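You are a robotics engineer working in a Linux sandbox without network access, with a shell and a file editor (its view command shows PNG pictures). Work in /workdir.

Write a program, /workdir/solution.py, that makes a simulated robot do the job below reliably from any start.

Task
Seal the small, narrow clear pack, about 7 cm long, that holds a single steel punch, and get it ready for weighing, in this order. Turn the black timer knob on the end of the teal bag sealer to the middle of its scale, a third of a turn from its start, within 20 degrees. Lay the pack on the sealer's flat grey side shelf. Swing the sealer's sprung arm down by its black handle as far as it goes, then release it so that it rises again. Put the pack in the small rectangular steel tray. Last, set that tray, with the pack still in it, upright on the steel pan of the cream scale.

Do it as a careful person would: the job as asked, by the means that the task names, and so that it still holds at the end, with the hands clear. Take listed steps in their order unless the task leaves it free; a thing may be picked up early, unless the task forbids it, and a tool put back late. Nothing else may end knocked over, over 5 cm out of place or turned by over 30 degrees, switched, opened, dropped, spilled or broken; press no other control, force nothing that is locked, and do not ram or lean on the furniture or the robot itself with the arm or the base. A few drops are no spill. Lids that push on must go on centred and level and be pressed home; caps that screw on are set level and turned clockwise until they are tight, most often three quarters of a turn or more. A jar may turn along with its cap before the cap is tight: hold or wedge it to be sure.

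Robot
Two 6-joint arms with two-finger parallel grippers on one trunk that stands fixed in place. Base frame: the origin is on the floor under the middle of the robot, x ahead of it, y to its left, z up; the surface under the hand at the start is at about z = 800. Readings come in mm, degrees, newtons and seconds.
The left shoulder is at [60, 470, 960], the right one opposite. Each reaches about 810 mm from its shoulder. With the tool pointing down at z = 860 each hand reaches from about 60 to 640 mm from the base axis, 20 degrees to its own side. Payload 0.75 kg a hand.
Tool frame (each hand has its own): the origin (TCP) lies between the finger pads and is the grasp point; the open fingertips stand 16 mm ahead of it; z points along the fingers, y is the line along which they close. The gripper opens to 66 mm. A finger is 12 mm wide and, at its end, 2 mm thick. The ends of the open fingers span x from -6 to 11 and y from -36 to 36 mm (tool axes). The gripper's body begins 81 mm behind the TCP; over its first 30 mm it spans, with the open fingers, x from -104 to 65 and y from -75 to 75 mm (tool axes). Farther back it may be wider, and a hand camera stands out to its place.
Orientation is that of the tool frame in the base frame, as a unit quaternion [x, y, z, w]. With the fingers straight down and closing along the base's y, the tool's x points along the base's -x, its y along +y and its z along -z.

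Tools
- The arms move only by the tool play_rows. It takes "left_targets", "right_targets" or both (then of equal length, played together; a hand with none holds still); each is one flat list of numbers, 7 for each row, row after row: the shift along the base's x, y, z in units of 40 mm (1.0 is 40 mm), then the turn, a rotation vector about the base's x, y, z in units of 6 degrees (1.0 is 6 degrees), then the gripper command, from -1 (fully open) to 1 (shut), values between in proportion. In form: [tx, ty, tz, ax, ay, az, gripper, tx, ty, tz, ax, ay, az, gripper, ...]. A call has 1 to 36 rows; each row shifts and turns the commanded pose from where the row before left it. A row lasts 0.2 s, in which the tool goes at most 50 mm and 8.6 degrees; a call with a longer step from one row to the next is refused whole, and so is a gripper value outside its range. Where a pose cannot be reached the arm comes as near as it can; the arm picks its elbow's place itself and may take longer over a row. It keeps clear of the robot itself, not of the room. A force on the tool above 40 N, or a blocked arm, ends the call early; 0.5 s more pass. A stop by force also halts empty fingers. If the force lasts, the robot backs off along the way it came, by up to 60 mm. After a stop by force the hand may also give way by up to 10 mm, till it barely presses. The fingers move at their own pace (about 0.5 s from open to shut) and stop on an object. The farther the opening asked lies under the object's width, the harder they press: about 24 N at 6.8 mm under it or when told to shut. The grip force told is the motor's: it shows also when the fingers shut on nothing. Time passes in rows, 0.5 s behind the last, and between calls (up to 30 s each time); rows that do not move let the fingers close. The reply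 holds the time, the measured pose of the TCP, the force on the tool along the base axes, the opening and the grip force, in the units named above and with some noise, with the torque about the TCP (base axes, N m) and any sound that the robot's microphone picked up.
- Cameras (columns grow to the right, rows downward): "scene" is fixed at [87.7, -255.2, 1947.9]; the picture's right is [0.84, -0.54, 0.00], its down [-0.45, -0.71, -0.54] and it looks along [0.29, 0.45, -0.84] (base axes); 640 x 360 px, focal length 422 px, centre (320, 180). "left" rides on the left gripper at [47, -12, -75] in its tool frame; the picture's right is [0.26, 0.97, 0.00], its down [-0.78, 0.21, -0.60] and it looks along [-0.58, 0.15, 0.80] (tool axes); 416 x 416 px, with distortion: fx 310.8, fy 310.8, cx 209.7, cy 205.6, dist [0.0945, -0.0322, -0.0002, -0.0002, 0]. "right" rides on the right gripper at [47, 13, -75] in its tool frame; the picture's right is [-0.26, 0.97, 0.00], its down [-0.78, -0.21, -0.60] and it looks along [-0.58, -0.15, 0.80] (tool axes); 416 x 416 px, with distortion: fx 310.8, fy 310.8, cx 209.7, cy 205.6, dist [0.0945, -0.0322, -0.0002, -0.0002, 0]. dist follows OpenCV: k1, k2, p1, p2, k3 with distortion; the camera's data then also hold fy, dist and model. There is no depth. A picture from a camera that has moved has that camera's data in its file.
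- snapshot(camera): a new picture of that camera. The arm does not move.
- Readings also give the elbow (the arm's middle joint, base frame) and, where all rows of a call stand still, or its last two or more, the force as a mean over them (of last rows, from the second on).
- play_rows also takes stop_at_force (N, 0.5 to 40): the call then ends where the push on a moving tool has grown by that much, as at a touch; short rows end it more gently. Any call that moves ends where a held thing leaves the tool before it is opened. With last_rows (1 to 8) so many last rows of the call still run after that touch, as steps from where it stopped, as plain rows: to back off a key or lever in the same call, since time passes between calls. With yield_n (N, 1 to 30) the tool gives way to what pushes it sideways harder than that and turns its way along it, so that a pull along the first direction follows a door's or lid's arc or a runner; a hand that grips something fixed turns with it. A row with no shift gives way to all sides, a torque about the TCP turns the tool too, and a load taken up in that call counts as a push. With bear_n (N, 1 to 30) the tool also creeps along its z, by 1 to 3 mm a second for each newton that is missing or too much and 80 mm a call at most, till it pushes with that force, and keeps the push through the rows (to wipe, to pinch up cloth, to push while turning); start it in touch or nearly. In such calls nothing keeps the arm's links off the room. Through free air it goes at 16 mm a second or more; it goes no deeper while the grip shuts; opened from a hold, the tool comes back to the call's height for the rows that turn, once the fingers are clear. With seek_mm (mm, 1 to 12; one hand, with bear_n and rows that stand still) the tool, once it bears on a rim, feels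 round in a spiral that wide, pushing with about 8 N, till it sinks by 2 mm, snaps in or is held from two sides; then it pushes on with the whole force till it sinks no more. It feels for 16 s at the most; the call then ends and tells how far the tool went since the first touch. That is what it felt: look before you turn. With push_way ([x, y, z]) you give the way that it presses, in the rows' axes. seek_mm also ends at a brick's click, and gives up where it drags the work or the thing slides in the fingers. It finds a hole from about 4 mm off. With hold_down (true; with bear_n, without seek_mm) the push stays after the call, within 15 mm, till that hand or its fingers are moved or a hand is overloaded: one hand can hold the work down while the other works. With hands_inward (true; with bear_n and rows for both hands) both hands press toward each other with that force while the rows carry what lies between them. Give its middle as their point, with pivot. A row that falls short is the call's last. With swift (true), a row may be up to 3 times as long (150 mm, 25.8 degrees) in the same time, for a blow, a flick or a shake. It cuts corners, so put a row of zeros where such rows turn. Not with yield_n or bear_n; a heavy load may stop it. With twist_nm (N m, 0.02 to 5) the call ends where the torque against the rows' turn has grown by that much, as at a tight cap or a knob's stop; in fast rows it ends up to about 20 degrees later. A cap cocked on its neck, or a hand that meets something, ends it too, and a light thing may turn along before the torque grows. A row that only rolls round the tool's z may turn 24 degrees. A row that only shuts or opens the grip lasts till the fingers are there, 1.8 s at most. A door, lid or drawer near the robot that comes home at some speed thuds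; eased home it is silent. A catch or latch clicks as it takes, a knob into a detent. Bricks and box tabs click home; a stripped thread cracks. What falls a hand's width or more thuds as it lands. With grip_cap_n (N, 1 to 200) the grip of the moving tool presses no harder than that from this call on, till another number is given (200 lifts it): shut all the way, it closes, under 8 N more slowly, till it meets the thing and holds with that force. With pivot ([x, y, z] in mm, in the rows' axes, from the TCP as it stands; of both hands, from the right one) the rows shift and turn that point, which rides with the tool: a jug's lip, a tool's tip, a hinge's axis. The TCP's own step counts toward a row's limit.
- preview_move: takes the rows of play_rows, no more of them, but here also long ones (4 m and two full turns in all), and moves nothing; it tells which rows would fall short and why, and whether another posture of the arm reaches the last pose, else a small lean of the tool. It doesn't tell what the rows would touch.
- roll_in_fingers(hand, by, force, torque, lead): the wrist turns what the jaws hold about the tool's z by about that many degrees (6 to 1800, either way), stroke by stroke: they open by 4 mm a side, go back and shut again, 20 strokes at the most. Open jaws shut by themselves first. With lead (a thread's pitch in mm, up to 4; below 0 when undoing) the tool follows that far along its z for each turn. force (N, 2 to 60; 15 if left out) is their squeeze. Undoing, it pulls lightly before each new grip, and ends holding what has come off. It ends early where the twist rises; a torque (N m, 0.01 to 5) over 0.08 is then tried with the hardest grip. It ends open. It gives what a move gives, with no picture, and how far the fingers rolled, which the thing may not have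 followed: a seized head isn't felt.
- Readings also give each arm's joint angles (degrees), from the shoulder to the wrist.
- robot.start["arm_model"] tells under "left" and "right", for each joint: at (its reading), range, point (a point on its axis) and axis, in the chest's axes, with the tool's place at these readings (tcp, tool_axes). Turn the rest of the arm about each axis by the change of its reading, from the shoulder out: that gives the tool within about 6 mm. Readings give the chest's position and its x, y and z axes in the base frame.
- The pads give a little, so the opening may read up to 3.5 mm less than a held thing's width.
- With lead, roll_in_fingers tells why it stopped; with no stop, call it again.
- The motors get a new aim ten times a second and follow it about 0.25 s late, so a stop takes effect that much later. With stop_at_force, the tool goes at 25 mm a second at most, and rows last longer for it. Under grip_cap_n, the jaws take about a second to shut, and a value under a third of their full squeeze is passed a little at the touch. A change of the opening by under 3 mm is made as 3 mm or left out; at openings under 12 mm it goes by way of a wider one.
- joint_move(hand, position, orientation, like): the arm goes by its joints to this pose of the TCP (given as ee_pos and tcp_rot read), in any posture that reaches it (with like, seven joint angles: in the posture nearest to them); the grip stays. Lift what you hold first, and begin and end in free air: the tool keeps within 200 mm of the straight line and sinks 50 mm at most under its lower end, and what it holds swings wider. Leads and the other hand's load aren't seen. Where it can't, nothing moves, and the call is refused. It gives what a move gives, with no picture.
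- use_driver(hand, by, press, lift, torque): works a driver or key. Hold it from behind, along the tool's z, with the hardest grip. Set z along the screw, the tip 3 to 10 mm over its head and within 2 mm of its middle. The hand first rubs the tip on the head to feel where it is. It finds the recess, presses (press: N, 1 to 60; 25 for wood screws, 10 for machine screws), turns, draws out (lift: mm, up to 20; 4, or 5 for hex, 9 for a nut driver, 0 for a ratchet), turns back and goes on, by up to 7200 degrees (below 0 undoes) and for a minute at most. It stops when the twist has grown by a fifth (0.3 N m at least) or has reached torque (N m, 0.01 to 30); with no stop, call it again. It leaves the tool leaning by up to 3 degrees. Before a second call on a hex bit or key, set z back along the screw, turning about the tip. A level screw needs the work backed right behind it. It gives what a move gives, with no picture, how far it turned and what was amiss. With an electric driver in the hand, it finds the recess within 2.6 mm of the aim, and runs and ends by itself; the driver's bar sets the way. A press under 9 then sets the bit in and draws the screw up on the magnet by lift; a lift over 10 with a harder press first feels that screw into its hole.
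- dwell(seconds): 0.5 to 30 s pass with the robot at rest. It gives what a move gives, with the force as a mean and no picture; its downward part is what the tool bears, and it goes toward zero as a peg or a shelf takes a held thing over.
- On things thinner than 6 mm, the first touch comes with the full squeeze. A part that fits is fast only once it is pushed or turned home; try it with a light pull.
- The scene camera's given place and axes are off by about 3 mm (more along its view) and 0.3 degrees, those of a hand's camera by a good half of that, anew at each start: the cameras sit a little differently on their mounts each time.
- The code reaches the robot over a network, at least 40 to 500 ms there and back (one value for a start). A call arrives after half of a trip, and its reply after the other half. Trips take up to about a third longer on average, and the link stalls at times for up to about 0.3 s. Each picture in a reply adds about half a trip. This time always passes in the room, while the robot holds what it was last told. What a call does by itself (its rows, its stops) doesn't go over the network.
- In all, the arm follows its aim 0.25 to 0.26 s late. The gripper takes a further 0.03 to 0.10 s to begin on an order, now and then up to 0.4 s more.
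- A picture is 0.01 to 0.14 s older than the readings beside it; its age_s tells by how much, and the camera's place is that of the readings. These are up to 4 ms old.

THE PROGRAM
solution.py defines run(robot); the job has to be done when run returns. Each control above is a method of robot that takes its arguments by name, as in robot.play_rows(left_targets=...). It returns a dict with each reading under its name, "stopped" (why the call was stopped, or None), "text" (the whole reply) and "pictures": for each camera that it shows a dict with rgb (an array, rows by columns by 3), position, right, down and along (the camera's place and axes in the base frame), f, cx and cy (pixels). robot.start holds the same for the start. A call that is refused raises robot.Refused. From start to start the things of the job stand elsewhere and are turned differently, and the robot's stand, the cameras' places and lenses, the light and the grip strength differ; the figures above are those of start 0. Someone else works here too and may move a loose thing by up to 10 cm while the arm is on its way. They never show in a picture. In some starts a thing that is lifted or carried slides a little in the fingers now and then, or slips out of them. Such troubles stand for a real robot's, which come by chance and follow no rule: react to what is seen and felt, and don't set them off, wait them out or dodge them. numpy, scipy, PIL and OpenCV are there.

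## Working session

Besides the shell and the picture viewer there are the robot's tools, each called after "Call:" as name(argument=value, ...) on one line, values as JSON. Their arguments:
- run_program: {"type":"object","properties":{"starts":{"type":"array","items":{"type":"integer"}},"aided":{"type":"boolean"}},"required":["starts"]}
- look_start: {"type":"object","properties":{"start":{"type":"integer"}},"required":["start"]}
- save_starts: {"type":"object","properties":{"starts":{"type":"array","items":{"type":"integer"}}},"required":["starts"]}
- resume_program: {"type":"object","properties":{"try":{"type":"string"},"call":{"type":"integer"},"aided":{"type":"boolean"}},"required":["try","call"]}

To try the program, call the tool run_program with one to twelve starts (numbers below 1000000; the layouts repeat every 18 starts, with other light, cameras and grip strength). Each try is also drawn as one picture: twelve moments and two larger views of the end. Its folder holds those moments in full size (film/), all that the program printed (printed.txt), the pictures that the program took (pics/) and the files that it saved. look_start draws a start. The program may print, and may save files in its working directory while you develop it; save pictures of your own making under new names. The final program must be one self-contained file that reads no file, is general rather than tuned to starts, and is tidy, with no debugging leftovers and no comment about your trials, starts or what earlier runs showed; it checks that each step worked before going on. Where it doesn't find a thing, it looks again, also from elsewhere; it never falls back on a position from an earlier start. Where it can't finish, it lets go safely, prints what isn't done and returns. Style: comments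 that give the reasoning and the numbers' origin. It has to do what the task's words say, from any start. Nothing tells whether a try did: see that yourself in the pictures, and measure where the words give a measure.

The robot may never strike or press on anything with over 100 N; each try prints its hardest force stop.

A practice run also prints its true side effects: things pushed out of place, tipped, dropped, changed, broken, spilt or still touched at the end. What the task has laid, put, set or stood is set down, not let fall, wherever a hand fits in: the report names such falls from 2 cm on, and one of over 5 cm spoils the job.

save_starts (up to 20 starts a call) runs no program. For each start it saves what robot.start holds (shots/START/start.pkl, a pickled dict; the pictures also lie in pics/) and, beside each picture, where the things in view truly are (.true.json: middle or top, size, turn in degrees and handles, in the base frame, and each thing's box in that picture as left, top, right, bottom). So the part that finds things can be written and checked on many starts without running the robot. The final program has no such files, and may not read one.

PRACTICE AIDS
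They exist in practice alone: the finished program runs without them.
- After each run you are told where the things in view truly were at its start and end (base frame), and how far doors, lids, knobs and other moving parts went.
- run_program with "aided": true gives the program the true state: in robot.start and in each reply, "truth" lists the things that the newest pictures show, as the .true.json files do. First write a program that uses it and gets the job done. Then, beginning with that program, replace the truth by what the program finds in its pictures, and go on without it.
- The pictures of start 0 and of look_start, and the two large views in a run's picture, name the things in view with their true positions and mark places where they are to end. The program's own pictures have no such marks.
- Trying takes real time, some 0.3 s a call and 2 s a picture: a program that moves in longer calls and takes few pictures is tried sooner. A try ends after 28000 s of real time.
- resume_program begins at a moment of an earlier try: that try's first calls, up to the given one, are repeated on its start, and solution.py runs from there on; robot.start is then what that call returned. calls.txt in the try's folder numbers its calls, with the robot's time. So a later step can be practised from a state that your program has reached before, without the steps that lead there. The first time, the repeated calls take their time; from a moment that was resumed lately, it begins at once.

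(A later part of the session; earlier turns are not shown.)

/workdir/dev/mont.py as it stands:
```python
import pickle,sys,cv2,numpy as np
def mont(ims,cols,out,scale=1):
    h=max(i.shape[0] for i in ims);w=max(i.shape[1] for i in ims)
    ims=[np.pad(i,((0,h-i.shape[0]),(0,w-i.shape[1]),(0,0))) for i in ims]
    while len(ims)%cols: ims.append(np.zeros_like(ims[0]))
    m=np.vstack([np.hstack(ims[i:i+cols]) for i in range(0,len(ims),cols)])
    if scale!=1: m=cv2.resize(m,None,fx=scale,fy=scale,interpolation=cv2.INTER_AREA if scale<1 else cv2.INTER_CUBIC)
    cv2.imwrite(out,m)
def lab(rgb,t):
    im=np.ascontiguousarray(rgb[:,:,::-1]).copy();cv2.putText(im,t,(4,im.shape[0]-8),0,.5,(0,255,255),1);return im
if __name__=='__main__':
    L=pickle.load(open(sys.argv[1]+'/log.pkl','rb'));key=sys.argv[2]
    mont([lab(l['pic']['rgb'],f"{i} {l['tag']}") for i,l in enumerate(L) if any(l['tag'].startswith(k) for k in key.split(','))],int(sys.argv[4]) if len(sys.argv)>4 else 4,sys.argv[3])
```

Call:
run_program(starts=[3,7,11,15], aided=true)

```text
start 3: the program ran to its end; ended at 33 s after 29 calls; force stops 1, the hardest at 44 N; side effects: sealer is still touched; sealer dial is still touched; sealer arm was not taken as far as it goes; picture: runs/010_start3/film.png
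truly, at the start (base frame, mm): sealing time dial middle [371.0, 200.0, 833.0], turned to 0.0 degrees (shut 0.0, open 240.0); wrapped punch middle [451.0, -30.0, 808.0], turned -152.0 degrees; sealer tray top [560.0, 148.0, 875.0], turned -90.0 degrees; sealer arm middle [559.0, 200.0, 976.0], turned to -0.0 degrees (shut 0.0, open 22.0); parts tray top [360.0, -130.0, 804.0], turned 5.0 degrees; small parts tray middle [360.0, -130.0, 810.0], turned 5.0 degrees; scale pan top [654.0, -99.0, 870.0], turned 90.0 degrees
truly, at the end (base frame, mm): sealing time dial middle [372.0, 200.0, 833.0], turned to 60.3 degrees (shut 0.0, open 240.0); wrapped punch middle [451.0, -30.0, 808.0], turned -152.0 degrees; sealer tray top [560.0, 148.0, 875.0], turned -90.0 degrees; sealer arm middle [559.0, 200.0, 976.0], turned to -0.0 degrees (shut 0.0, open 22.0); parts tray top [360.0, -130.0, 804.0], turned 5.0 degrees; small parts tray middle [360.0, -130.0, 810.0], turned 5.0 degrees; scale pan top [654.0, -99.0, 870.0], turned 90.0 degrees; bag sealer middle [580.0, 138.0, 857.0], turned -90.0 degrees; parts scale middle [687.0, -99.0, 835.0], turned 90.0 degrees
truly, parts that move: sealing time dial turns from 0 (shut) to 240 (open) degrees: 0 at the start, 0 to 60.7 on the way, 60.3 at the end; sealer arm turns from 0 (shut) to 22 (open) degrees: -0 at the start, -0 to -0 on the way, -0 at the end
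.1  3.2] f [-7.  8.  2.] w 43.7  
19 24.8 l play reach<set_timer [334.4 199.1 853.6] cmd [-26.8 -13.6  26.2] got [-25.6 -11.3  18.2] f [  1.   1. -10.] w 43.7  
20 25.8 l play open<set_timer [333.5 199.4 853.8] cmd [0. 0. 0.] got [-0.9  0.3  0.2] f [  0.   1. -10.] w 65.5  
21 snap 3 left dial
DIAL [ 14.4  17.4 -20.6] [-0.5 -2.3  1.1] 0.37 148.73685752795254 true -59.3
22 27.0 l play reach<set_timer [348.6 202.6 836.2] cmd [ 13.5   8.7 -31.7] got [ 15.1   3.2 -17.6] f [ 0. -2.  5.] w 65.5  
23 snap 4 left dial
DIAL [ 16.8  14.9 -11. ] [-0.4  0.5  2.4] 0.6 113.44007020547625 true -59.3
24 28.2 l play open<set_timer [349.  202.7 835.4] cmd [0. 0. 0.] got [ 0.4  0.1 -0.8] f [-1.  1.  5.] w 43.7  
25 29.4 l play reach<set_timer [359.9 207.2 829.5] cmd [16.9  2.2 -1.1] got [10.9  4.5 -5.9] f [-13.   9.   6.] w 43.7  
26 30.2 l play reach<set_timer [360.3 206.3 831. ] cmd [ 6.7 -2.6 17.6] got [ 0.4 -0.9  1.5] f [-14.   4. -10.] w 43.4  
27 31.0 l play reach<set_timer [360.4 205.6 833.2] cmd [ 1.5 -0.8  2.8] got [ 0.1 -0.7  2.2] f [-16.   4. -10.] w 43.4  
28 31.8 l play reach<set_timer [360.4 204.  832.9] cmd [-2.1  1.8 -3.4] got [ 0.  -1.6 -0.3] f [-14.  -6.  -9.] w 43.4  
29 33.2 l play reach<set_timer [360.5 202.3 831.4] cmd [  9.6   7.2 -20.9] got [ 0.1 -1.7 -1.5] f [-4. -0.  2.] w 44.7  stopped in row 3 (left hand): the force on the tool passed its limit at 44 N (the readings are from after the stop); the commanded pose is now the measured one
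Traceback (most recent call last):
  File "solution.py", line 1330, in run
    j.set_timer();j.park();j.sealer=find_sealer(j.snapscene('survey'));print('sealer',j.sealer.origin,j.sealer.yaw)
    ~~~~~~~~~~~^^
  File "solution.py", line 1235, in set_timer
    arm.reach(knob_tool(sealer, pitch, twists[0], back), within, mm=8)
    ~~~~~~~~~^^^^^^^^^^^^^^^^^^^^^^^^^^^^^^^^^^^^^^^^^^^^^^^^^^^^^^^^^
  File "solution.py", line 987, in reach
    self.play(goal, mm=mm)
    ~~~~~~~~~^^^^^^^^^^^^^
  File "solution.py", line 980, in play
    self.send(self.command.through([commands[i] for i in range(len(commands))], 48, 8.4), **options)
    ~~~~~~~~~^^^^^^^^^^^^^^^^^^^^^^^^^^^^^^^^^^^^^^^^^^^^^^^^^^^^^^^^^^^^^^^^^^^^^^^^^^^^^^^^^^^^^^^
  File "solution.py", line 974, in send
    raise Trouble(f"the {self.hand} arm was {self.stopped}")
<run_path>.Trouble: the left arm was stopped in row 3 (left hand): the force on the tool passed its limit at 44 N (the readings are from after the stop); the commanded pose is now the measured one

start 7: the program ran to its end; ended at 223 s after 179 calls; force stops 0; side effects: none; picture: runs/010_start7/film.png
truly, at the start (base frame, mm): sealing time dial middle [371.0, 200.0, 833.0], turned to 0.0 degrees (shut 0.0, open 240.0); wrapped punch middle [444.0, -36.0, 808.0], turned 106.0 degrees; sealer tray top [560.0, 148.0, 875.0], turned -90.0 degrees; sealer arm middle [559.0, 200.0, 976.0], turned to -0.0 degrees (shut 0.0, open 22.0); parts tray top [444.0, -178.0, 804.0], turned 147.0 degrees; small parts tray middle [444.0, -178.0, 810.0], turned 147.0 degrees; scale pan top [654.0, -99.0, 870.0], turned 90.0 degrees
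truly, at the end (base frame, mm): wrapped punch middle [663.0, -84.0, 885.0]; sealer tray top [560.0, 148.0, 875.0], turned -90.0 degrees; sealer arm middle [559.0, 200.0, 976.0], turned to -0.0 degrees (shut 0.0, open 22.0); parts tray top [652.0, -97.0, 874.0], turned -133.0 degrees; small parts tray middle [652.0, -97.0, 880.0], turned -133.0 degrees; scale pan top [654.0, -99.0, 870.0], turned 90.0 degrees
truly, parts that move: sealing time dial turns from 0 (shut) to 240 (open) degrees: 0 at the start, 0 to 116.1 on the way, 116.1 at the end; sealer arm turns from 0 (shut) to 22 (open) degrees: -0 at the start, -0 to 22 on the way, -0 at the end; scale's power key slides from 0 (shut) to 2 (open) mm: -0 at the start, -0 to -0 on the way, -0 at the end; tare key slides from 0 (shut) to 2 (open) mm: -0 at the start, -0 to -0 on the way, -0 at the end
158 198.2 r play reach<follow [ 458.5 -140.8  926. ] cmd [-3.  -1.7 60. ] got [-1.6  1.1 59.5] f [ -1.  -3. -11.] w 2.4  
159 200.6 r play reach<follow [ 536.4 -108.3  925.9] cmd [ 80.8  31.9 -16.7] got [77.9 32.5 -0.1] f [-15. -14.  -1.] w 2.4  
160 203.2 r play reach<follow [613.4 -76.  924.7] cmd [77.6 31.   2.3] got [77.  32.3 -1.2] f [-26. -16.  -5.] w 2.4  
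161 204.1 r play reach<put [617.1 -74.8 929.7] cmd [3.5 0.4 5.5] got [3.7 1.2 5. ] f [-26. -17.  -4.] w 2.4  
162 205.8 r play lower<put [616.3 -77.  907.7] cmd [ -4.   -1.7 -27.5] got [ -0.8  -2.2 -22. ] f [2. 2. 4.] w 2.4  
163 207.0 r play lower<put [616.9 -76.8 898.4] cmd [ -1.7   2.7 -11.8] got [ 0.6  0.2 -9.3] f [5. 5. 4.] w 2.4  
164 207.8 r play press_down<lower [617.1 -76.4 893.7] cmd [-0.   1.4 -5.5] got [ 0.2  0.4 -4.7] f [6. 4. 5.] w 2.4  
165 208.7 r play press_down<lower [617.5 -75.7 892.3] cmd [-0.6  0.8 -4.1] got [ 0.4  0.7 -1.4] f [7. 4. 6.] w 2.4  
166 209.5 r play press_down<lower [617.1 -75.1 890.3] cmd [-0.9 -0.  -4.1] got [-0.4  0.6 -2. ] f [-4. -3.  5.] w 2.4  
167 210.3 r play press_down<lower [616.9 -74.9 888.7] cmd [ 0.8 -1.3 -3. ] got [-0.2  0.2 -1.6] f [6. 4. 8.] w 2.4  
168 211.2 r play press_down<lower [617.3 -74.2 886.5] cmd [ 0.4 -1.  -3.1] got [ 0.4  0.7 -2.2] f [6. 3. 8.] w 2.4  
169 212.0 r play press_down<lower [617.  -74.5 884.7] cmd [ 1.2 -2.7 -2.3] got [-0.3 -0.3 -1.8] f [7. 5. 9.] w 2.4  
170 212.9 r play press_down<lower [616.9 -74.7 884.8] cmd [ 0.3 -0.5 -2.1] got [-0.1 -0.2  0.1] f [-19. -10.   4.] w 2.4  
171 213.9 r play press_down<lower [617.4 -74.7 884.7] cmd [ 0.9 -1.1 -3.5] got [ 0.5  0.  -0.1] f [-6. -2. 10.] w 2.4  
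172 214.8 r play lower<put [617.3 -75.2 884.6] cmd [ 0.  0. 11.] got [-0.1 -0.5 -0.1] f [-11.  -6.   1.] w 2.4  
173 215.8 r play open<put [616.9 -76.2 883.1] cmd [0. 0. 0.] got [-0.4 -1.  -1.5] f [7. 5. 4.] w 20.2  
174 217.7 r play reach<put [614.9 -76.3 932.9] cmd [ 0.4  1.3 82.1] got [-2.  -0.1 49.8] f [ -4.  -3. -10.] w 20.4  
175 219.4 r play open<aim_camera [614.4 -76.6 932.6] cmd [0. 0. 0.] got [-0.5 -0.3 -0.3] f [-0. -0.  0.] w 66.0  
176 220.8 r join go<aim_camera [ 574.  -143.2  945.3] cmd [ 0.1 -2.2 29.1] got [-40.4 -66.6  12.7] f [24. 14.  1.] w 66.0 [ 31.  41.  51.   5.  68. -16.] 
177 snap 22 right tray
178 223.0 r join go<park [ 304.1 -470.  1156.7] cmd [-5.  -1.5  4.2] got [-269.9 -326.8  211.4] f [11.  2.  9.] w 66.0 [  0. -19.  91.  -0. 108.   0.] 
179 snap 23 scene end
TRAY [ 5.2  0.3 70. ] PACK [-17.   -0.8   4. ]

start 11: the program ran to its end; ended at 247 s after 181 calls; force stops 0; side effects: none; picture: runs/010_start11/film.png
truly, at the start (base frame, mm): sealing time dial middle [371.0, 100.0, 833.0], turned to 0.0 degrees (shut 0.0, open 240.0); wrapped punch middle [371.0, -179.0, 808.0], turned -98.0 degrees; sealer arm middle [559.0, 100.0, 976.0], turned to -0.0 degrees (shut 0.0, open 22.0); parts tray top [483.0, -226.0, 804.0], turned 103.0 degrees; small parts tray middle [483.0, -226.0, 810.0], turned 103.0 degrees; scale pan top [654.0, -200.0, 870.0], turned 90.0 degrees
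truly, at the end (base frame, mm): sealing time dial middle [371.0, 100.0, 833.0], turned to 125.3 degrees (shut 0.0, open 240.0); wrapped punch middle [660.0, -194.0, 890.0]; sealer arm middle [559.0, 100.0, 976.0], turned to -0.0 degrees (shut 0.0, open 22.0); parts tray top [655.0, -193.0, 874.0], turned 59.0 degrees; small parts tray middle [655.0, -193.0, 880.0], turned 59.0 degrees; scale pan top [654.0, -200.0, 870.0], turned 90.0 degrees
truly, parts that move: sealing time dial turns from 0 (shut) to 240 (open) degrees: 0 at the start, 0 to 125.3 on the way, 125.3 at the end; sealer arm turns from 0 (shut) to 22 (open) degrees: -0 at the start, -0 to 22 on the way, -0 at the end; scale's power key slides from 0 (shut) to 2 (open) mm: -0 at the start, -0 to -0 on the way, -0 at the end; tare key slides from 0 (shut) to 2 (open) mm: -0 at the start, -0 to -0 on the way, -0 at the end
 2.4  
161 snap 21 scene traylifted
{'name': 'small parts tray', 'centre': [475.0, -230.0, 844.0], 'size': [125.0, 75.0, 20.0], 'yaw': 104.0, 'tilt': 3, 'foot_top_z': [831.0, 857.0]}
162 222.6 r play reach<follow [ 442.6 -242.8  925.9] cmd [-3.8 -2.2 66.3] got [-0.1 -0.9 65.8] f [  1.   0. -11.] w 2.4  
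163 224.7 r play reach<follow [ 534.4 -212.   928.3] cmd [ 91.9  31.3 -12.7] got [91.8 30.8  2.4] f [-18.  -7.  -2.] w 2.4  
164 226.7 r play reach<follow [ 623.2 -181.8  927.4] cmd [89.  30.5  2.5] got [88.8 30.2 -0.9] f [-27. -10.  -6.] w 2.4  
165 227.6 r play reach<put [ 626.  -180.1  930.4] cmd [2.8 1.4 3.9] got [2.8 1.7 3. ] f [-23. -10.  -3.] w 2.4  
166 229.3 r play lower<put [ 625.3 -180.4  913. ] cmd [ -2.4  -1.4 -23.4] got [ -0.7  -0.3 -17.4] f [7. 1. 4.] w 2.4  
167 230.6 r play lower<put [ 624.6 -179.2  900.3] cmd [  0.3  -1.  -12.9] got [ -0.7   1.2 -12.7] f [2. 2. 4.] w 2.4  
168 231.6 r play press_down<lower [ 625.7 -181.6  896. ] cmd [ 2.5 -1.8 15.1] got [ 1.1 -2.4 -4.3] f [16.  6. -2.] w 2.4  
169 232.5 r play press_down<lower [ 626.9 -181.3  892.5] cmd [ -1.2   2.1 -11.3] got [ 1.2  0.3 -3.5] f [13.  5.  0.] w 2.4  
170 233.5 r play press_down<lower [ 626.1 -181.4  892.5] cmd [ -4.2   1.5 -16.7] got [-0.8 -0.1  0. ] f [ 1. -0.  6.] w 2.4  
171 234.4 r play press_down<lower [ 626.1 -181.2  892.5] cmd [1.2 1.9 0.3] got [0.  0.2 0. ] f [-22. -11.   1.] w 2.4  
172 235.4 r play press_down<lower [ 626.2 -180.9  892.5] cmd [-0.7  1.  -3. ] got [0.1 0.3 0. ] f [-20. -10.   3.] w 2.4  
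173 236.3 r play press_down<lower [ 626.8 -180.7  892.7] cmd [-1.6 -0.8 -7. ] got [0.6 0.2 0.2] f [10.  1. 14.] w 2.4  
174 237.3 r play lower<put [ 623.3 -179.7  893.3] cmd [ 0.   0.  15.2] got [-3.5  1.   0.6] f [-22. -10.  -1.] w 2.4  
175 239.3 r play open<put [ 622.8 -179.6  893.6] cmd [0. 0. 0.] got [-0.5  0.1  0.3] f [-10.  -3.  -3.] w 20.5  
176 241.2 r play reach<put [ 622.4 -180.2  941.5] cmd [ 0.1 -2.4 78.8] got [-0.4 -0.6 47.9] f [-2. -1. -8.] w 20.5  
177 242.6 r play open<aim_camera [ 622.6 -180.   943.1] cmd [0. 0. 0.] got [0.2 0.2 1.6] f [-1. -1. -9.] w 65.6  
178 243.9 r join go<aim_camera [ 600.4 -257.1  944.7] cmd [-0.8 -2.7 27.3] got [-22.2 -77.1   1.6] f [24.  7.  0.] w 65.6 [ 17.  38.  58.  14.  70. -46.] 
179 snap 22 right tray
180 246.3 r join go<park [ 305.1 -470.7 1156.5] cmd [-6.  -0.8  4.4] got [-295.3 -213.6  211.8] f [10.  1.  8.] w 65.6 [ -0. -19.  91.   0. 108.  -0.] 
181 snap 23 scene end
TRAY [-4.1  2.  70. ] PACK [ 1.7 -4.8  4. ]

start 15: the program ran to its end; ended at 276 s after 212 calls; force stops 0; side effects: none; picture: runs/010_start15/film.png
truly, at the start (base frame, mm): sealing time dial middle [321.0, 250.0, 833.0], turned to 0.0 degrees (shut 0.0, open 240.0); wrapped punch middle [429.0, 23.0, 808.0], turned -178.0 degrees; sealer tray top [510.0, 198.0, 875.0], turned -90.0 degrees; sealer arm middle [509.0, 250.0, 976.0], turned to -0.0 degrees (shut 0.0, open 22.0); parts tray top [351.0, -149.0, 804.0], turned 171.0 degrees; small parts tray middle [351.0, -149.0, 810.0], turned 171.0 degrees; scale pan top [604.0, -49.0, 870.0], turned 90.0 degrees; bag sealer middle [530.0, 189.0, 857.0], turned -90.0 degrees
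truly, at the end (base frame, mm): wrapped punch middle [606.0, -41.0, 889.0]; sealer tray top [510.0, 198.0, 875.0], turned -90.0 degrees; sealer arm middle [509.0, 250.0, 976.0], turned to -0.0 degrees (shut 0.0, open 22.0); parts tray top [603.0, -41.0, 874.0], turned -136.0 degrees; small parts tray middle [603.0, -41.0, 880.0], turned -136.0 degrees; scale pan top [604.0, -49.0, 870.0], turned 90.0 degrees
truly, parts that move: sealing time dial turns from 0 (shut) to 240 (open) degrees: 0 at the start, 0 to 121.2 on the way, 121.2 at the end; sealer arm turns from 0 (shut) to 22 (open) degrees: -0 at the start, -0 to 22 on the way, -0 at the end; scale's power key slides from 0 (shut) to 2 (open) mm: -0 at the start, -0 to -0 on the way, -0 at the end; tare key slides from 0 (shut) to 2 (open) mm: -0 at the start, -0 to -0 on the way, -0 at the end
': [348.0, -151.0, 846.0], 'size': [125.0, 75.0, 20.0], 'yaw': 171.0, 'tilt': 3, 'foot_top_z': [834.0, 858.0]}
192 251.5 r play reach<follow [ 348.1 -115.1  926. ] cmd [-2.8 -3.2 67. ] got [-1.1 -0.8 66.3] f [  0.   0. -10.] w 2.4  
193 253.6 r play reach<follow [460.8 -68.  926.8] cmd [113.   48.2 -11.8] got [112.7  47.1   0.8] f [-10. -12.  -0.] w 2.4  
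194 255.7 r play reach<follow [571.7 -20.2 926.6] cmd [111.4  45.5   3.2] got [110.9  47.8  -0.2] f [-21. -17.  -4.] w 2.4  
195 256.6 r play reach<put [573.7 -17.2 929.7] cmd [2.3 1.9 4.1] got [2.  3.  3.1] f [-21. -18.  -3.] w 2.4  
196 258.3 r play lower<put [573.6 -19.1 912.1] cmd [ -1.8  -3.1 -24.2] got [ -0.1  -1.9 -17.6] f [4. 3. 4.] w 2.4  
197 259.6 r play lower<put [573.6 -19.9 898.8] cmd [ -0.9   1.  -13.1] got [  0.   -0.8 -13.3] f [4. 3. 4.] w 2.4  
198 260.5 r play press_down<lower [573.2 -19.1 895.9] cmd [-1.8  1.5 -5.7] got [-0.4  0.8 -2.9] f [4. 2. 6.] w 2.4  
199 261.4 r play press_down<lower [574.4 -18.3 893.9] cmd [ 0.3  0.8 -3. ] got [ 1.2  0.8 -2. ] f [5. 3. 6.] w 2.5  
200 262.3 r play press_down<lower [574.3 -18.1 894.1] cmd [0.3 0.6 0.4] got [-0.1  0.2  0.2] f [-18. -16.   1.] w 2.4  
201 263.2 r play press_down<lower [574.3 -18.1 894. ] cmd [-0.4 -0.7 -3.1] got [ 0.   0.  -0.1] f [-5. -6.  5.] w 2.4  
202 264.1 r play press_down<lower [573.5 -18.7 892.7] cmd [-2.4 -1.6 -7.5] got [-0.8 -0.6 -1.3] f [5. 4. 7.] w 2.7  
203 265.1 r play press_down<lower [573.2 -18.5 891.4] cmd [ 1.6  0.9 -0.1] got [-0.3  0.2 -1.3] f [-17. -14.   4.] w 2.7  
204 266.2 r play press_down<lower [574.9 -17.5 891.3] cmd [-0.  -1.4 -6.8] got [ 1.7  1.  -0.1] f [ 6.  6. 14.] w 2.9  
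205 267.1 r play lower<put [573.7 -18.1 891.4] cmd [ 0.   0.  12.2] got [-1.2 -0.6  0.1] f [-9. -7.  3.] w 2.9  
206 268.6 r play open<put [573.5 -18.3 891.7] cmd [0. 0. 0.] got [-0.2 -0.2  0.3] f [2. 3. 0.] w 19.7  
207 270.5 r play reach<put [572.3 -18.6 939.5] cmd [ 1.8  0.4 87.2] got [-1.2 -0.3 47.8] f [-0.  1. -8.] w 19.7  
208 271.6 r play open<aim_camera [572.1 -18.4 941.2] cmd [0. 0. 0.] got [-0.2  0.2  1.7] f [ 8.  8. -6.] w 65.9  
209 273.2 r join go<aim_camera [ 538.7 -105.8  960. ] cmd [ 1.1 -2.4 32.5] got [-33.4 -87.4  18.8] f [ 8.  6. -4.] w 65.9 [ 36.  39.  52.   3.  70. -10.] 
210 snap 22 right tray
211 275.5 r join go<park [ 304.9 -469.9 1156.2] cmd [-5.8 -1.6  4.7] got [-233.8 -364.1  196.2] f [11.  2.  8.] w 65.9 [  0. -19.  91.  -0. 108.  -0.] 
212 snap 23 scene end
TRAY [-0.3 -0.5 70. ] PACK [-2.2  2.1  4. ]
```

```bash
cd /workdir; cut -c1-170 runs/010_start3/printed.txt | sed -n 5,28p; python3 dev/mont.py runs/010_start3 dial pics/m.png 4; cut -c1-170 runs/010_start11/printed.txt | sed -n 30,165p
```

```text
4 6.0 l join go<set_timer [ 349.3   92.7 1207.7] cmd [-1.   0.8  1.4] got [-41.9  -4.3 -91.5] f [2. 2. 4.] w 66.0 [ 70.  -7. 100. 105. -48. -50.] 
5 7.4 l join go<set_timer [308.9 203.1 883.8] cmd [ 0.1  1.7 -0.6] got [ -40.4  110.4 -323.9] f [-0. -3.  5.] w 66.0 [ 70.   8. 134. 105. -48. -51.] 
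6 snap 1 left dial
DIAL [-1.3 15.5 -5.1] [-0.2  1.1  2.9] 0.98 -121.55229913921487 true -120.0
7 9.8 l play reach<set_timer [332.6 228.  850. ] cmd [ 24.9  24.5 -32.7] got [ 23.7  24.9 -33.8] f [ 2. -4.  7.] w 66.0  
8 snap 2 left dial
DIAL [ 6.5 13.5  0.1] [-0.5 -0.9  4.2] 0.97 -117.81753725725422 true -120.0
9 11.0 l play open<set_timer [332.8 228.6 849.5] cmd [0. 0. 0.] got [ 0.2  0.6 -0.5] f [-1. -3.  4.] w 43.9  
10 12.2 l play reach<set_timer [356.6 219.5 844.8] cmd [ 24.  -12.3  -2.4] got [23.8 -9.1 -4.7] f [-8.  7.  5.] w 43.9  
11 13.2 l play reach<set_timer [366.4 214.9 839.1] cmd [11.7 -5.3 -6. ] got [ 9.8 -4.6 -5.7] f [-7.  6.  6.] w 43.9  
12 14.0 l play reach<set_timer [366.9 215.1 837.1] cmd [-3.9  3.1 -3.9] got [ 0.5  0.2 -2. ] f [ 2. -2.  6.] w 43.9  
13 14.8 l play reach<set_timer [364.5 217.  834.9] cmd [-0.5 -1.2  8.9] got [-2.4  1.9 -2.2] f [  7.  -7. -12.] w 43.9  
14 15.6 l play reach<set_timer [363.4 217.1 836.7] cmd [ 3.3 -3.4  5.4] got [-1.1  0.1  1.8] f [  1.   2. -10.] w 43.9  
15 17.0 l play shut<shut [363.2 215.6 838.4] cmd [0. 0. 0.] got [-0.2 -1.5  1.7] f [ 1. -1. -5.] w 22.9  
16 17.8 l play shut<shut [363.2 215.6 838.4] cmd [0. 0. 0.] got [0. 0. 0.] f [ 2. -1. -5.] w 22.9  
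17 22.4 l play set_timer<run [353.  213.5 832.2] cmd [ -4.1  -4.2 -10.5] got [-10.2  -2.1  -6.2] f [-22.  21.   8.] w 22.6  
18 23.4 l play open<set_timer [360.  210.4 835.4] cmd [0. 0. 0.] got [ 7.  -3.1  3.2] f [-7.  8.  2.] w 43.7  
19 24.8 l play reach<set_timer [334.4 199.1 853.6] cmd [-26.8 -13.6  26.2] got [-25.6 -11.3  18.2] f [  1.   1. -10.] w 43.7  
20 25.8 l play open<set_timer [333.5 199.4 853.8] cmd [0. 0. 0.] got [-0.9  0.3  0.2] f [  0.   1. -10.] w 65.5  
21 snap 3 left dial
DIAL [ 14.4  17.4 -20.6] [-0.5 -2.3  1.1] 0.37 148.73685752795254 true -59.3
22 27.0 l play reach<set_timer [348.6 202.6 836.2] cmd [ 13.5   8.7 -31.7] got [ 15.1   3.2 -17.6] f [ 0. -2.  5.] w 65.5  
23 snap 4 left dial
DIAL [ 16.8  14.9 -11. ] [-0.4  0.5  2.4] 0.6 113.44007020547625 true -59.3
DIAL [  7.5 -24.9 -11. ] [ 0.4 -1.5 -5.2] 0.63 7.525777415380161 true -52.8
26 38.7 l play open<set_timer [340.1  86.6 858.9] cmd [0. 0. 0.] got [-0.4  0.1 -0.3] f [  3.  -8. -10.] w 44.0  
27 40.3 l play reach<set_timer [355.1  81.4 834.7] cmd [ 15.5  -6.9 -36.4] got [ 15.   -5.2 -24.2] f [-5.  9.  6.] w 44.0  
28 41.5 l play reach<set_timer [355.8  70.9 825.7] cmd [11.  -4.9 -8.1] got [  0.7 -10.5  -9. ] f [-20.  15.  12.] w 44.0  
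29 42.6 l play reach<set_timer [355.8  70.1 825.7] cmd [5.9 4.2 0.2] got [ 0.  -0.8  0. ] f [-24.  17.  14.] w 44.0  
30 43.8 l play reach<set_timer [355.6  68.9 825.9] cmd [1.3 0.6 0.8] got [-0.2 -1.2  0.2] f [-24.  15.  12.] w 43.8  
31 45.0 l play reach<set_timer [355.   68.1 826.2] cmd [-0.5  2.1  4. ] got [-0.6 -0.8  0.3] f [-17.  -1.   3.] w 43.8  
32 46.7 l play shut<shut [356.4  70.1 825.5] cmd [0. 0. 0.] got [ 1.4  2.  -0.7] f [-15.  -3.   5.] w 19.6  
33 47.7 l play shut<shut [356.4  70.1 825.5] cmd [0. 0. 0.] got [0. 0. 0.] f [-15.  -2.   5.] w 19.6  
34 52.4 l play set_timer<run [370.4  79.6 831.2] cmd [-19.6 -18.3  -5. ] got [14.   9.5  5.7] f [ 1. 29. 10.] w 19.4  
35 53.6 l play open<set_timer [364.1  72.7 832.7] cmd [0. 0. 0.] got [-6.3 -6.9  1.5] f [-0. 16. 12.] w 42.7  
36 55.2 l play reach<set_timer [338.8  63.1 850. ] cmd [-16.1  -6.2  42.9] got [-25.3  -9.6  17.3] f [ 2. -0. -8.] w 44.2  
37 56.3 l play open<set_timer [338.5  62.7 850.7] cmd [0. 0. 0.] got [-0.3 -0.4  0.7] f [ 1. -3. -8.] w 66.0  
38 snap 5 left dial
DIAL [  6.  -25.    4.1] [-0.7 -4.5 -5.9] 0.99 2.345673493203224 true 5.299999999999997
39 58.9 l play reach<set_timer [311.2  75.3 887.5] cmd [-29.2  16.4  29.9] got [-27.3  12.6  36.8] f [  3. -15.  -6.] w 66.0  
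40 60.4 l join go<park [ 307.3   86.7 1076. ] cmd [ 0.4  2.8 19.3] got [ -3.9  11.4 188.5] f [ 0. -0. -7.] w 66.0 [ 76.  -0. 106. 117. -56. -63.] 
41 62.4 l join go<park [ 395.1   68.5 1228.8] cmd [-4.8  7.2 24.5] got [ 87.8 -18.2 152.8] f [-1. -3. -1.] w 66.0 [ 51.  -7. 101.  82.  -2. -45.] 
42 64.4 l join go<park [ 400.1  198.4 1192.2] cmd [-5.5  3.1 17.1] got [  5.  129.9 -36.6] f [ 1. -1. -8.] w 66.0 [ 25. -13.  96.  39.  53. -21.] 
43 66.5 l join go<park [ 304.5  470.1 1156.1] cmd [-4.   1.4  8.8] got [-95.6 271.7 -36.1] f [ 2. -2. -7.] w 66.0 [  0. -19.  91.   0. 108.   0.] 
44 snap 6 scene survey
sealer [375.8 103.8 800. ] 0.07503819764058824
45 69.2 r join go<aim_camera [ 378.5 -334.2 1036.6] cmd [ 0.3  1.1 -0.2] got [  75.9  137.4 -120.2] f [1. 0. 7.] w 66.0 [ 30.  -4. 100. -12.  83.  44.] 
46 70.7 r join go<aim_camera [ 317.1 -163.4  905.9] cmd [-0.3  1.1 -0.1] got [ -61.4  170.8 -130.7] f [2. 3. 7.] w 66.0 [ 60.  11. 108. -23.  57.  88.] 
47 snap 7 right pack110
48 72.2 r join go<aim_camera [ 323.7 -165.1  885.3] cmd [ 2.  -0.5 -0.1] got [  6.6  -1.7 -20.6] f [1. 2. 7.] w 66.0 [ 59.  14. 110. -24.  54.  88.] 
49 snap 8 right pack55
50 73.9 r join go<take [ 366.7 -177.3  857.9] cmd [ 1.9 -0.5  0.6] got [ 43.  -12.2 -27.4] f [0. 4. 6.] w 66.0 [ 57.  19. 111. -40.  48. 100.] 
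51 75.1 r play open<take [ 367.  -177.8  856.7] cmd [0. 0. 0.] got [ 0.3 -0.5 -1.2] f [-2. -2.  3.] w 56.1  
52 76.5 r play lower<take [ 367.3 -177.6  841.8] cmd [ -0.1   0.1 -16.2] got [  0.3   0.2 -14.9] f [1. 3. 6.] w 56.1  
53 77.8 r play lower<take [ 367.4 -178.1  827.3] cmd [ -0.5   0.1 -13.9] got [  0.1  -0.5 -14.5] f [0. 2. 6.] w 56.1  
54 78.7 r play press_down<lower [ 368.  -177.9  824.5] cmd [-0.5  1.2 -3.1] got [ 0.6  0.2 -2.8] f [1. 3. 6.] w 56.1  
55 79.7 r play press_down<lower [ 367.4 -177.9  821.1] cmd [-0.9  0.  -3. ] got [-0.6  0.  -3.4] f [3. 2. 7.] w 56.1  
56 80.8 r play press_down<lower [ 367.1 -178.2  818.5] cmd [ 0.3 -0.3 -3. ] got [-0.3 -0.3 -2.6] f [1. 3. 8.] w 56.1  
57 81.8 r play press_down<lower [ 367.3 -177.8  818.5] cmd [ 2.8  3.1 -0.6] got [0.2 0.4 0. ] f [-10. -13.  12.] w 56.8  
58 82.8 r play press_down<lower [ 367.6 -177.7  818.6] cmd [ 0.1  0.2 -2.7] got [0.3 0.1 0.1] f [-10. -11.  17.] w 57.2  
59 83.7 r play lower<take [ 367.2 -178.1  818.4] cmd [0.  0.  9.1] got [-0.4 -0.4 -0.2] f [-4. -7.  3.] w 56.1  
60 snap 9 right down5
61 88.0 r play shut<shut [ 367.5 -178.5  818.7] cmd [0. 0. 0.] got [ 0.3 -0.4  0.3] f [-5. -6.  3.] w 15.4  
62 89.0 r play shut<shut [ 367.6 -178.2  818.8] cmd [0. 0. 0.] got [0.1 0.3 0.1] f [-4. -6.  3.] w 15.2  
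63 90.5 r play reach<take [ 366.1 -177.8  857.3] cmd [ 0.3  2.3 52.1] got [-1.5  0.4 38.5] f [ -1.  -3. -11.] w 15.2  
64 92.3 r play reach<follow [ 364.5 -175.8  929.3] cmd [-3.1 -2.1 73.1] got [-1.6  2.  72. ] f [  0.  -2. -10.] w 15.0  
65 94.4 r play reach<follow [440.5 -93.3 931. ] cmd [ 78.2  83.1 -10.4] got [76.  82.5  1.7] f [-11. -12.   0.] w 15.0  
66 96.6 r play reach<follow [516.6  -9.3 930.8] cmd [74.9 82.   3. ] got [76.1 84.  -0.2] f [-20. -18.  -4.] w 15.0  
67 98.3 r play lower<put [517.8  -8.9 912.7] cmd [ -0.3  -1.5 -23.6] got [  1.2   0.4 -18.1] f [3. 5. 5.] w 15.0  
68 99.5 r play lower<put [518.1  -9.5 901.1] cmd [  0.9  -0.6 -11.4] got [  0.3  -0.6 -11.6] f [4. 4. 6.] w 15.0  
69 100.5 r play press_down<lower [519.1 -10.6 895. ] cmd [-1.9  2.3 -5. ] got [ 1.  -1.1 -6.1] f [6. 3. 6.] w 15.0  
70 101.4 r play press_down<lower [518.3  -7.7 893.1] cmd [0.1 4.2 0.5] got [-0.8  2.9 -1.9] f [-8. -9.  2.] w 15.0  
71 102.4 r play press_down<lower [518.   -8.1 891.5] cmd [-1.8 -2.7 -7.5] got [-0.3 -0.4 -1.6] f [6. 6. 8.] w 15.2  
72 103.4 r play press_down<lower [518.   -8.  891.4] cmd [ 0.1 -1.4 -3.2] got [ 0.   0.1 -0.1] f [6. 6. 9.] w 15.0  
73 104.3 r play press_down<lower [518.   -8.  891.4] cmd [ 1.5 -0.6 -0.9] got [0. 0. 0.] f [1. 3. 9.] w 15.0  
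74 105.3 r play lower<put [516.7  -9.5 891.6] cmd [ 0.   0.  11.4] got [-1.3 -1.5  0.2] f [-12. -12.  -0.] w 15.0  
75 107.3 r play open<put [516.2 -10.  891.7] cmd [0. 0. 0.] got [-0.5 -0.5  0.1] f [-5. -5. -2.] w 29.9  
76 109.2 r play reach<put [515.5 -10.5 939.9] cmd [-1.  -1.1 76.6] got [-0.7 -0.5 48.2] f [-2.  0. -9.] w 29.9  
77 110.4 r play open<aim_camera [516.2 -10.2 943.9] cmd [0. 0. 0.] got [0.7 0.3 4. ] f [-4. -2. -9.] w 66.0  
78 111.7 r join go<aim_camera [486.7 -40.4 957.7] cmd [-1.2 -1.5 30. ] got [-29.5 -30.2  13.8] f [19. 19.  1.] w 66.0 [45. 40. 52. -0. 69. -0.] 
79 snap 10 right pack70
80 114.1 r join go<park [ 305.  -469.5 1156.2] cmd [-5.9 -0.3  4.7] got [-181.7 -429.1  198.5] f [11.  1.  8.] w 66.0 [ -0. -19.  91.   0. 108.   0.] 
81 snap 11 scene onshelf
PACK [ 143.1 -103.    75. ]
82 116.4 l join go<swing_lever [ 462.4  106.6 1108.9] cmd [ 1.5 -2.1  8.6] got [ 160.5 -365.1  -51.9] f [-14.  14.  -8.] w 66.0 [ 48.  21.  57. -16.  77.  33.] 
83 snap 12 left handle
84 120.7 l play shut<shut [ 463.8  104.6 1110.1] cmd [0. 0. 0.] got [ 1.4 -2.   1.2] f [-4.  4. -1.] w 0.0  
85 121.7 l play shut<shut [ 463.9  104.6 1110. ] cmd [0. 0. 0.] got [ 0.1  0.  -0.1] f [-4.  5. -1.] w 0.0  
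86 122.9 l play reach<swing_lever [ 450.4  106.1 1088.8] cmd [-17.3   4.8  -6.9] got [-13.5   1.5 -21.2] f [ 15. -17.   8.] w 0.0  
87 127.8 l play swing_lever<run [405.4 105.5 960.9] cmd [ -43.1   -4.6 -155.6] got [ -45.    -0.6 -127.9] f [ 0. -1. 12.] w 0.0  
88 128.8 l play press_down<swing_lever [403.4 106.2 957.7] cmd [-3.7 -0.2 -1.5] got [-2.   0.7 -3.2] f [-4. 10.  4.] w 0.0  
89 129.8 l play press_down<swing_lever [403.3 106.1 956.6] cmd [-0.2 -1.5 -2.9] got [-0.1 -0.1 -1.1] f [ 2. -0. 13.] w 0.0  
90 130.7 l play press_down<swing_lever [402.9 106.1 954.1] cmd [-1.2 -0.1 -3. ] got [-0.4  0.  -2.5] f [ 2. -1. 12.] w 0.0  
91 131.7 l play press_down<swing_lever [402.7 106.  951.6] cmd [-0.6 -0.4 -2.9] got [-0.2 -0.1 -2.5] f [ 4. -1. 12.] w 0.0  
92 132.6 l play press_down<swing_lever [402.3 105.9 947.6] cmd [-1.  -0.7 -3.1] got [-0.4 -0.1 -4. ] f [2. 4. 9.] w 0.0  
93 133.8 l play press_down<swing_lever [401.6 104.4 943.8] cmd [ 0.3 -0.2 -3.5] got [-0.7 -1.5 -3.8] f [ 3. -1. 12.] w 0.0   heard: thud
94 134.7 l play press_down<swing_lever [401.3 104.4 942.4] cmd [ 2.4  2.6 -2.4] got [-0.3  0.  -1.4] f [ 2. -2. 13.] w 0.0  
95 135.7 l play press_down<swing_lever [401.  104.3 940.2] cmd [ 2.4  3.1 -3. ] got [-0.3 -0.1 -2.2] f [ 1. -4. 13.] w 0.0  
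96 136.6 l play press_down<swing_lever [401.  104.2 939.8] cmd [ 1.3  0.6 -1.7] got [ 0.  -0.1 -0.4] f [-6.  4. 10.] w 0.0  
97 137.6 l play press_down<swing_lever [401.1 104.3 939.7] cmd [ 1.7  0.9 -1.8] got [ 0.1  0.1 -0.1] f [-11.   9.  11.] w 0.0  
98 141.3 l play swing_lever<run [ 437.   107.  1065.3] cmd [ 32.1  -2.8 139.8] got [ 35.9   2.7 125.6] f [-9. 12. -5.] w 0.0  
99 142.8 l play reach<swing_lever [ 462.2  106.7 1107.9] cmd [26.7  0.9 47.2] got [25.2 -0.3 42.6] f [-14.  14. -11.] w 0.0  
100 144.7 l join go<park [ 305.2  469.8 1156.1] cmd [-6.1 -0.   4.8] got [-157.   363.1   48.2] f [10. -1.  8.] w 0.0 [  0. -19.  91.  -0. 108.  -0.] 
101 snap 13 scene afterlever
102 147.4 r join go<aim_camera [466.9 -30.6 980. ] cmd [1.4 3.9 9.9] got [ 165.1  439.2 -175.8] f [-16. -18.  -4.] w 66.0 [47. 38. 50.  2. 72. -5.] 
103 snap 14 right pack110
104 149.1 r join go<aim_camera [ 457.7  -39.6 1080.7] cmd [-3.4 -4.3 29.3] got [ -9.2  -9.  100.7] f [ 4.  4. -4.] w 66.0 [47. 28. 50.  2. 72. -5.] 
105 150.4 r join go<aim_camera [471.4 -57.4 916.3] cmd [ 1.8 -0.1  2.6] got [  13.7  -17.8 -164.4] f [3. 4. 7.] w 66.0 [44. 35. 67.  3. 58. -8.] 
106 snap 15 right pack55
107 152.2 r join go<take [515.1  -2.7 932.3] cmd [ 2.2  4.7 11.7] got [43.7 54.7 16. ] f [-18. -19.  -2.] w 66.0 [45. 45. 49.  4. 56. -8.] 
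108 153.3 r play open<take [516.1  -1.5 932.7] cmd [0. 0. 0.] got [1.  1.2 0.4] f [-19. -20.  -4.] w 56.1  
109 154.9 r play lower<take [515.8  -1.3 917.3] cmd [ -0.4  -2.3 -21.3] got [ -0.3   0.2 -15.4] f [4. 4. 5.] w 56.1  
110 156.3 r play lower<take [516.   -2.3 901.4] cmd [  1.3  -2.3 -16.6] got [  0.2  -1.  -15.9] f [3. 4. 6.] w 56.1  
111 157.3 r play press_down<lower [516.   -2.  896.6] cmd [-0.1  0.1 -4.6] got [ 0.   0.3 -4.8] f [3. 5. 6.] w 56.1  
112 158.3 r play press_down<lower [516.9  -3.5 892. ] cmd [ 0.7 -0.3 -3. ] got [ 0.9 -1.5 -4.6] f [-5. -5.  5.] w 56.1  
113 159.2 r play press_down<lower [518.   -1.5 892. ] cmd [-1.3  2.2 -3.9] got [1.1 2.  0. ] f [7. 7. 8.] w 55.9  
114 160.2 r play press_down<lower [518.3  -1.2 891.8] cmd [-1.5 -0.7 -3.1] got [ 0.3  0.3 -0.2] f [13. 11. 12.] w 56.1  
115 161.2 r play press_down<lower [518.2  -1.2 892. ] cmd [0.2 1.1 3. ] got [-0.1  0.   0.2] f [-11. -10.   3.] w 55.9  
116 162.1 r play press_down<lower [517.4  -1.8 892.1] cmd [-2.1 -0.6 -3.1] got [-0.8 -0.6  0.1] f [-7. -8.  4.] w 55.9  
117 163.1 r play press_down<lower [517.1  -2.  892.2] cmd [-1.3 -1.1 -4.5] got [-0.3 -0.2  0.1] f [-8. -9.  6.] w 55.9  
118 164.0 r play press_down<lower [517.   -2.1 892.1] cmd [ 0.5  0.9 -2.2] got [-0.1 -0.1 -0.1] f [ 5.  1. 12.] w 55.9  
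119 165.0 r play lower<take [514.1  -3.5 892. ] cmd [ 0.   0.  15.3] got [-2.9 -1.4 -0.1] f [-16. -18.  -1.] w 55.9  
120 snap 16 right down5
121 169.1 r play shut<shut [511.7  -1.9 891.7] cmd [0. 0. 0.] got [-2.4  1.6 -0.3] f [-19. -19.  -1.] w 14.3  
122 170.0 r play shut<shut [511.8  -1.9 891.7] cmd [0. 0. 0.] got [0.1 0.  0. ] f [-17. -17.   0.] w 14.3  
123 171.8 r play reach<take [515.   -1.9 929.8] cmd [ 5.4 -0.3 70.8] got [ 3.2  0.  38.1] f [ 1.  2. -8.] w 14.3  
124 174.6 r play reach<follow [493.  -86.8 927. ] cmd [-26.2 -84.7 -15.5] got [-22.  -84.9  -2.8] f [16. 15. -3.] w 14.3  
125 177.3 r play reach<follow [ 470.1 -170.2  927.4] cmd [-20.8 -86.6  -4.2] got [-22.9 -83.4   0.4] f [14. 15. -3.] w 14.3  
126 178.7 r play reach<follow [ 469.6 -171.1  889.4] cmd [  0.6   1.2 -58.3] got [ -0.5  -0.9 -38. ] f [2. 2. 5.] w 14.3  
127 snap 17 right trayheld
128 180.8 r play reach<follow [ 475.  -194.7  888.8] cmd [  6.5 -23.6   3. ] got [  5.4 -23.6  -0.6] f [-14. -14.  -2.] w 14.3  
129 182.6 r play reach<follow [ 481.4 -220.   889.1] cmd [  5.8 -25.7   0.1] got [  6.4 -25.3   0.3] f [-17. -14.  -1.] w 14.3  
130 183.7 r play reach<follow [ 482.2 -220.6  861.6] cmd [ -0.1  -2.1 -31.1] got [  0.8  -0.6 -27.5] f [3. 4. 5.] w 14.3  
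131 185.2 r play lower<put [ 481.9 -222.6  842.8] cmd [ -0.2  -1.6 -17.8] got [ -0.3  -2.  -18.8] f [3. 4. 5.] w 14.3  
132 186.4 r play lower<put [ 482.1 -222.8  831.5] cmd [  0.1   1.3 -11.6] got [  0.2  -0.2 -11.3] f [2. 2. 4.] w 14.3  
133 187.4 r play press_down<lower [ 482.3 -222.6  828.2] cmd [-0.6  1.6 -3.1] got [ 0.2  0.2 -3.3] f [2. 2. 5.] w 14.3  
134 188.3 r play press_down<lower [ 482.  -222.4  823.8] cmd [-0.2  0.7 -3.1] got [-0.3  0.2 -4.4] f [5. 4. 4.] w 14.3  
135 189.3 r play press_down<lower [ 483.  -222.1  822.4] cmd [-0.2  0.1 -4.5] got [ 1.   0.3 -1.4] f [2. 2. 6.] w 14.3  
136 190.3 r play press_down<lower [ 483.1 -222.1  822.3] cmd [-0.8  0.3 -3.1] got [ 0.1  0.  -0.1] f [ 3.  3. 10.] w 14.5  
137 191.2 r play press_down<lower [ 483.1 -222.1  822.1] cmd [-2.1  0.8 -3.6] got [ 0.   0.  -0.2] f [ 4.  3. 12.] w 14.3  
138 192.7 r play lower<put [ 481.1 -222.3  822.4] cmd [0.  0.  8.9] got [-2.  -0.2  0.3] f [2. 1. 4.] w 12.3  
139 194.3 r play open<put [ 481.5 -222.6  822.6] cmd [0. 0. 0.] got [ 0.4 -0.3  0.2] f [4. 2. 0.] w 29.7  
140 196.2 r play reach<put [ 480.5 -221.3  871.1] cmd [ 4.5  2.7 71.9] got [-1.   1.3 48.5] f [-2. -1. -8.] w 29.7  
141 198.0 r join go<park [ 441.7 -374.1 1045.6] cmd [-4.  -2.7 14.3] got [ -38.8 -152.8  174.5] f [17.  8.  4.] w 29.7 [ 21.  12.  79. -13.  97.  62.] 
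142 199.7 r join go<park [ 305.  -469.3 1155.7] cmd [-5.9 -0.5  5.2] got [-136.7  -95.2  110.1] f [11.  1.  8.] w 29.7 [  0. -19.  91.   0. 108.   0.] 
143 snap 18 scene intray
PACK [ 3.6 -6.1  4. ]
144 202.1 r play open<aim_camera [ 304.  -469.5 1156. ] cmd [0. 0. 0.] got [-1.  -0.2  0.3] f [-0. -2. -1.] w 65.6  
145 203.8 r join go<aim_camera [ 428.7 -389.8 1047.9] cmd [3.4 2.5 4.8] got [ 124.7   79.7 -108.1] f [-14.  -3.  -5.] w 65.6 [  7.   4.  88.  11.  89. -49.] 
146 205.4 r join go<aim_camera [ 495.3 -298.1  901.3] cmd [4.6 3.4 5.7] got [  66.6   91.7 -146.6] f [-16.  -4.   0.] w 65.6 [ 13.  26.  86.  21.  69. -99.] 
147 snap 19 right tray
148 207.4 r join go<take [ 444.5 -241.4  860.8] cmd [ 2.5  3.4 17.7] got [-50.8  56.7 -40.5] f [17.  4. -5.] w 65.6 [  18.   26.   99.   36.   59. -106.] 
149 208.5 r play open<take [ 443.7 -240.4  861. ] cmd [0. 0. 0.] got [-0.8  1.   0.2] f [15.  4. -4.] w 23.5  
150 210.6 r play lower<take [ 443.7 -240.3  845.7] cmd [ -2.4  -2.3 -31.5] got [  0.    0.1 -15.3] f [3. 2. 6.] w 23.5  
151 211.9 r play lower<take [ 443.9 -240.4  832. ] cmd [ -0.   -0.5 -13.8] got [  0.2  -0.1 -13.7] f [3. 2. 5.] w 23.5  
152 212.8 r play press_down<lower [ 442.5 -240.6  828.7] cmd [-0.3 -0.3 -3. ] got [-1.4 -0.2 -3.3] f [4. 1. 5.] w 23.5  
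153 213.8 r play press_down<lower [ 444.8 -241.4  825.4] cmd [ 1.   0.3 -2.9] got [ 2.3 -0.8 -3.3] f [3. 0. 6.] w 23.5  
154 214.7 r play press_down<lower [ 445.  -241.1  824.3] cmd [-1.1  1.8 -2.7] got [ 0.2  0.3 -1.1] f [ 4. -0.  6.] w 23.5  
155 215.7 r play press_down<lower [ 445.7 -240.   824.3] cmd [ 2.3  1.8 -0.2] got [0.7 1.1 0. ] f [-15.  -6.   9.] w 23.3  
156 216.6 r play lower<take [ 443.8 -240.   824.6] cmd [0.  0.  7.3] got [-1.9  0.   0.3] f [-10.  -4.   1.] w 23.8  
```

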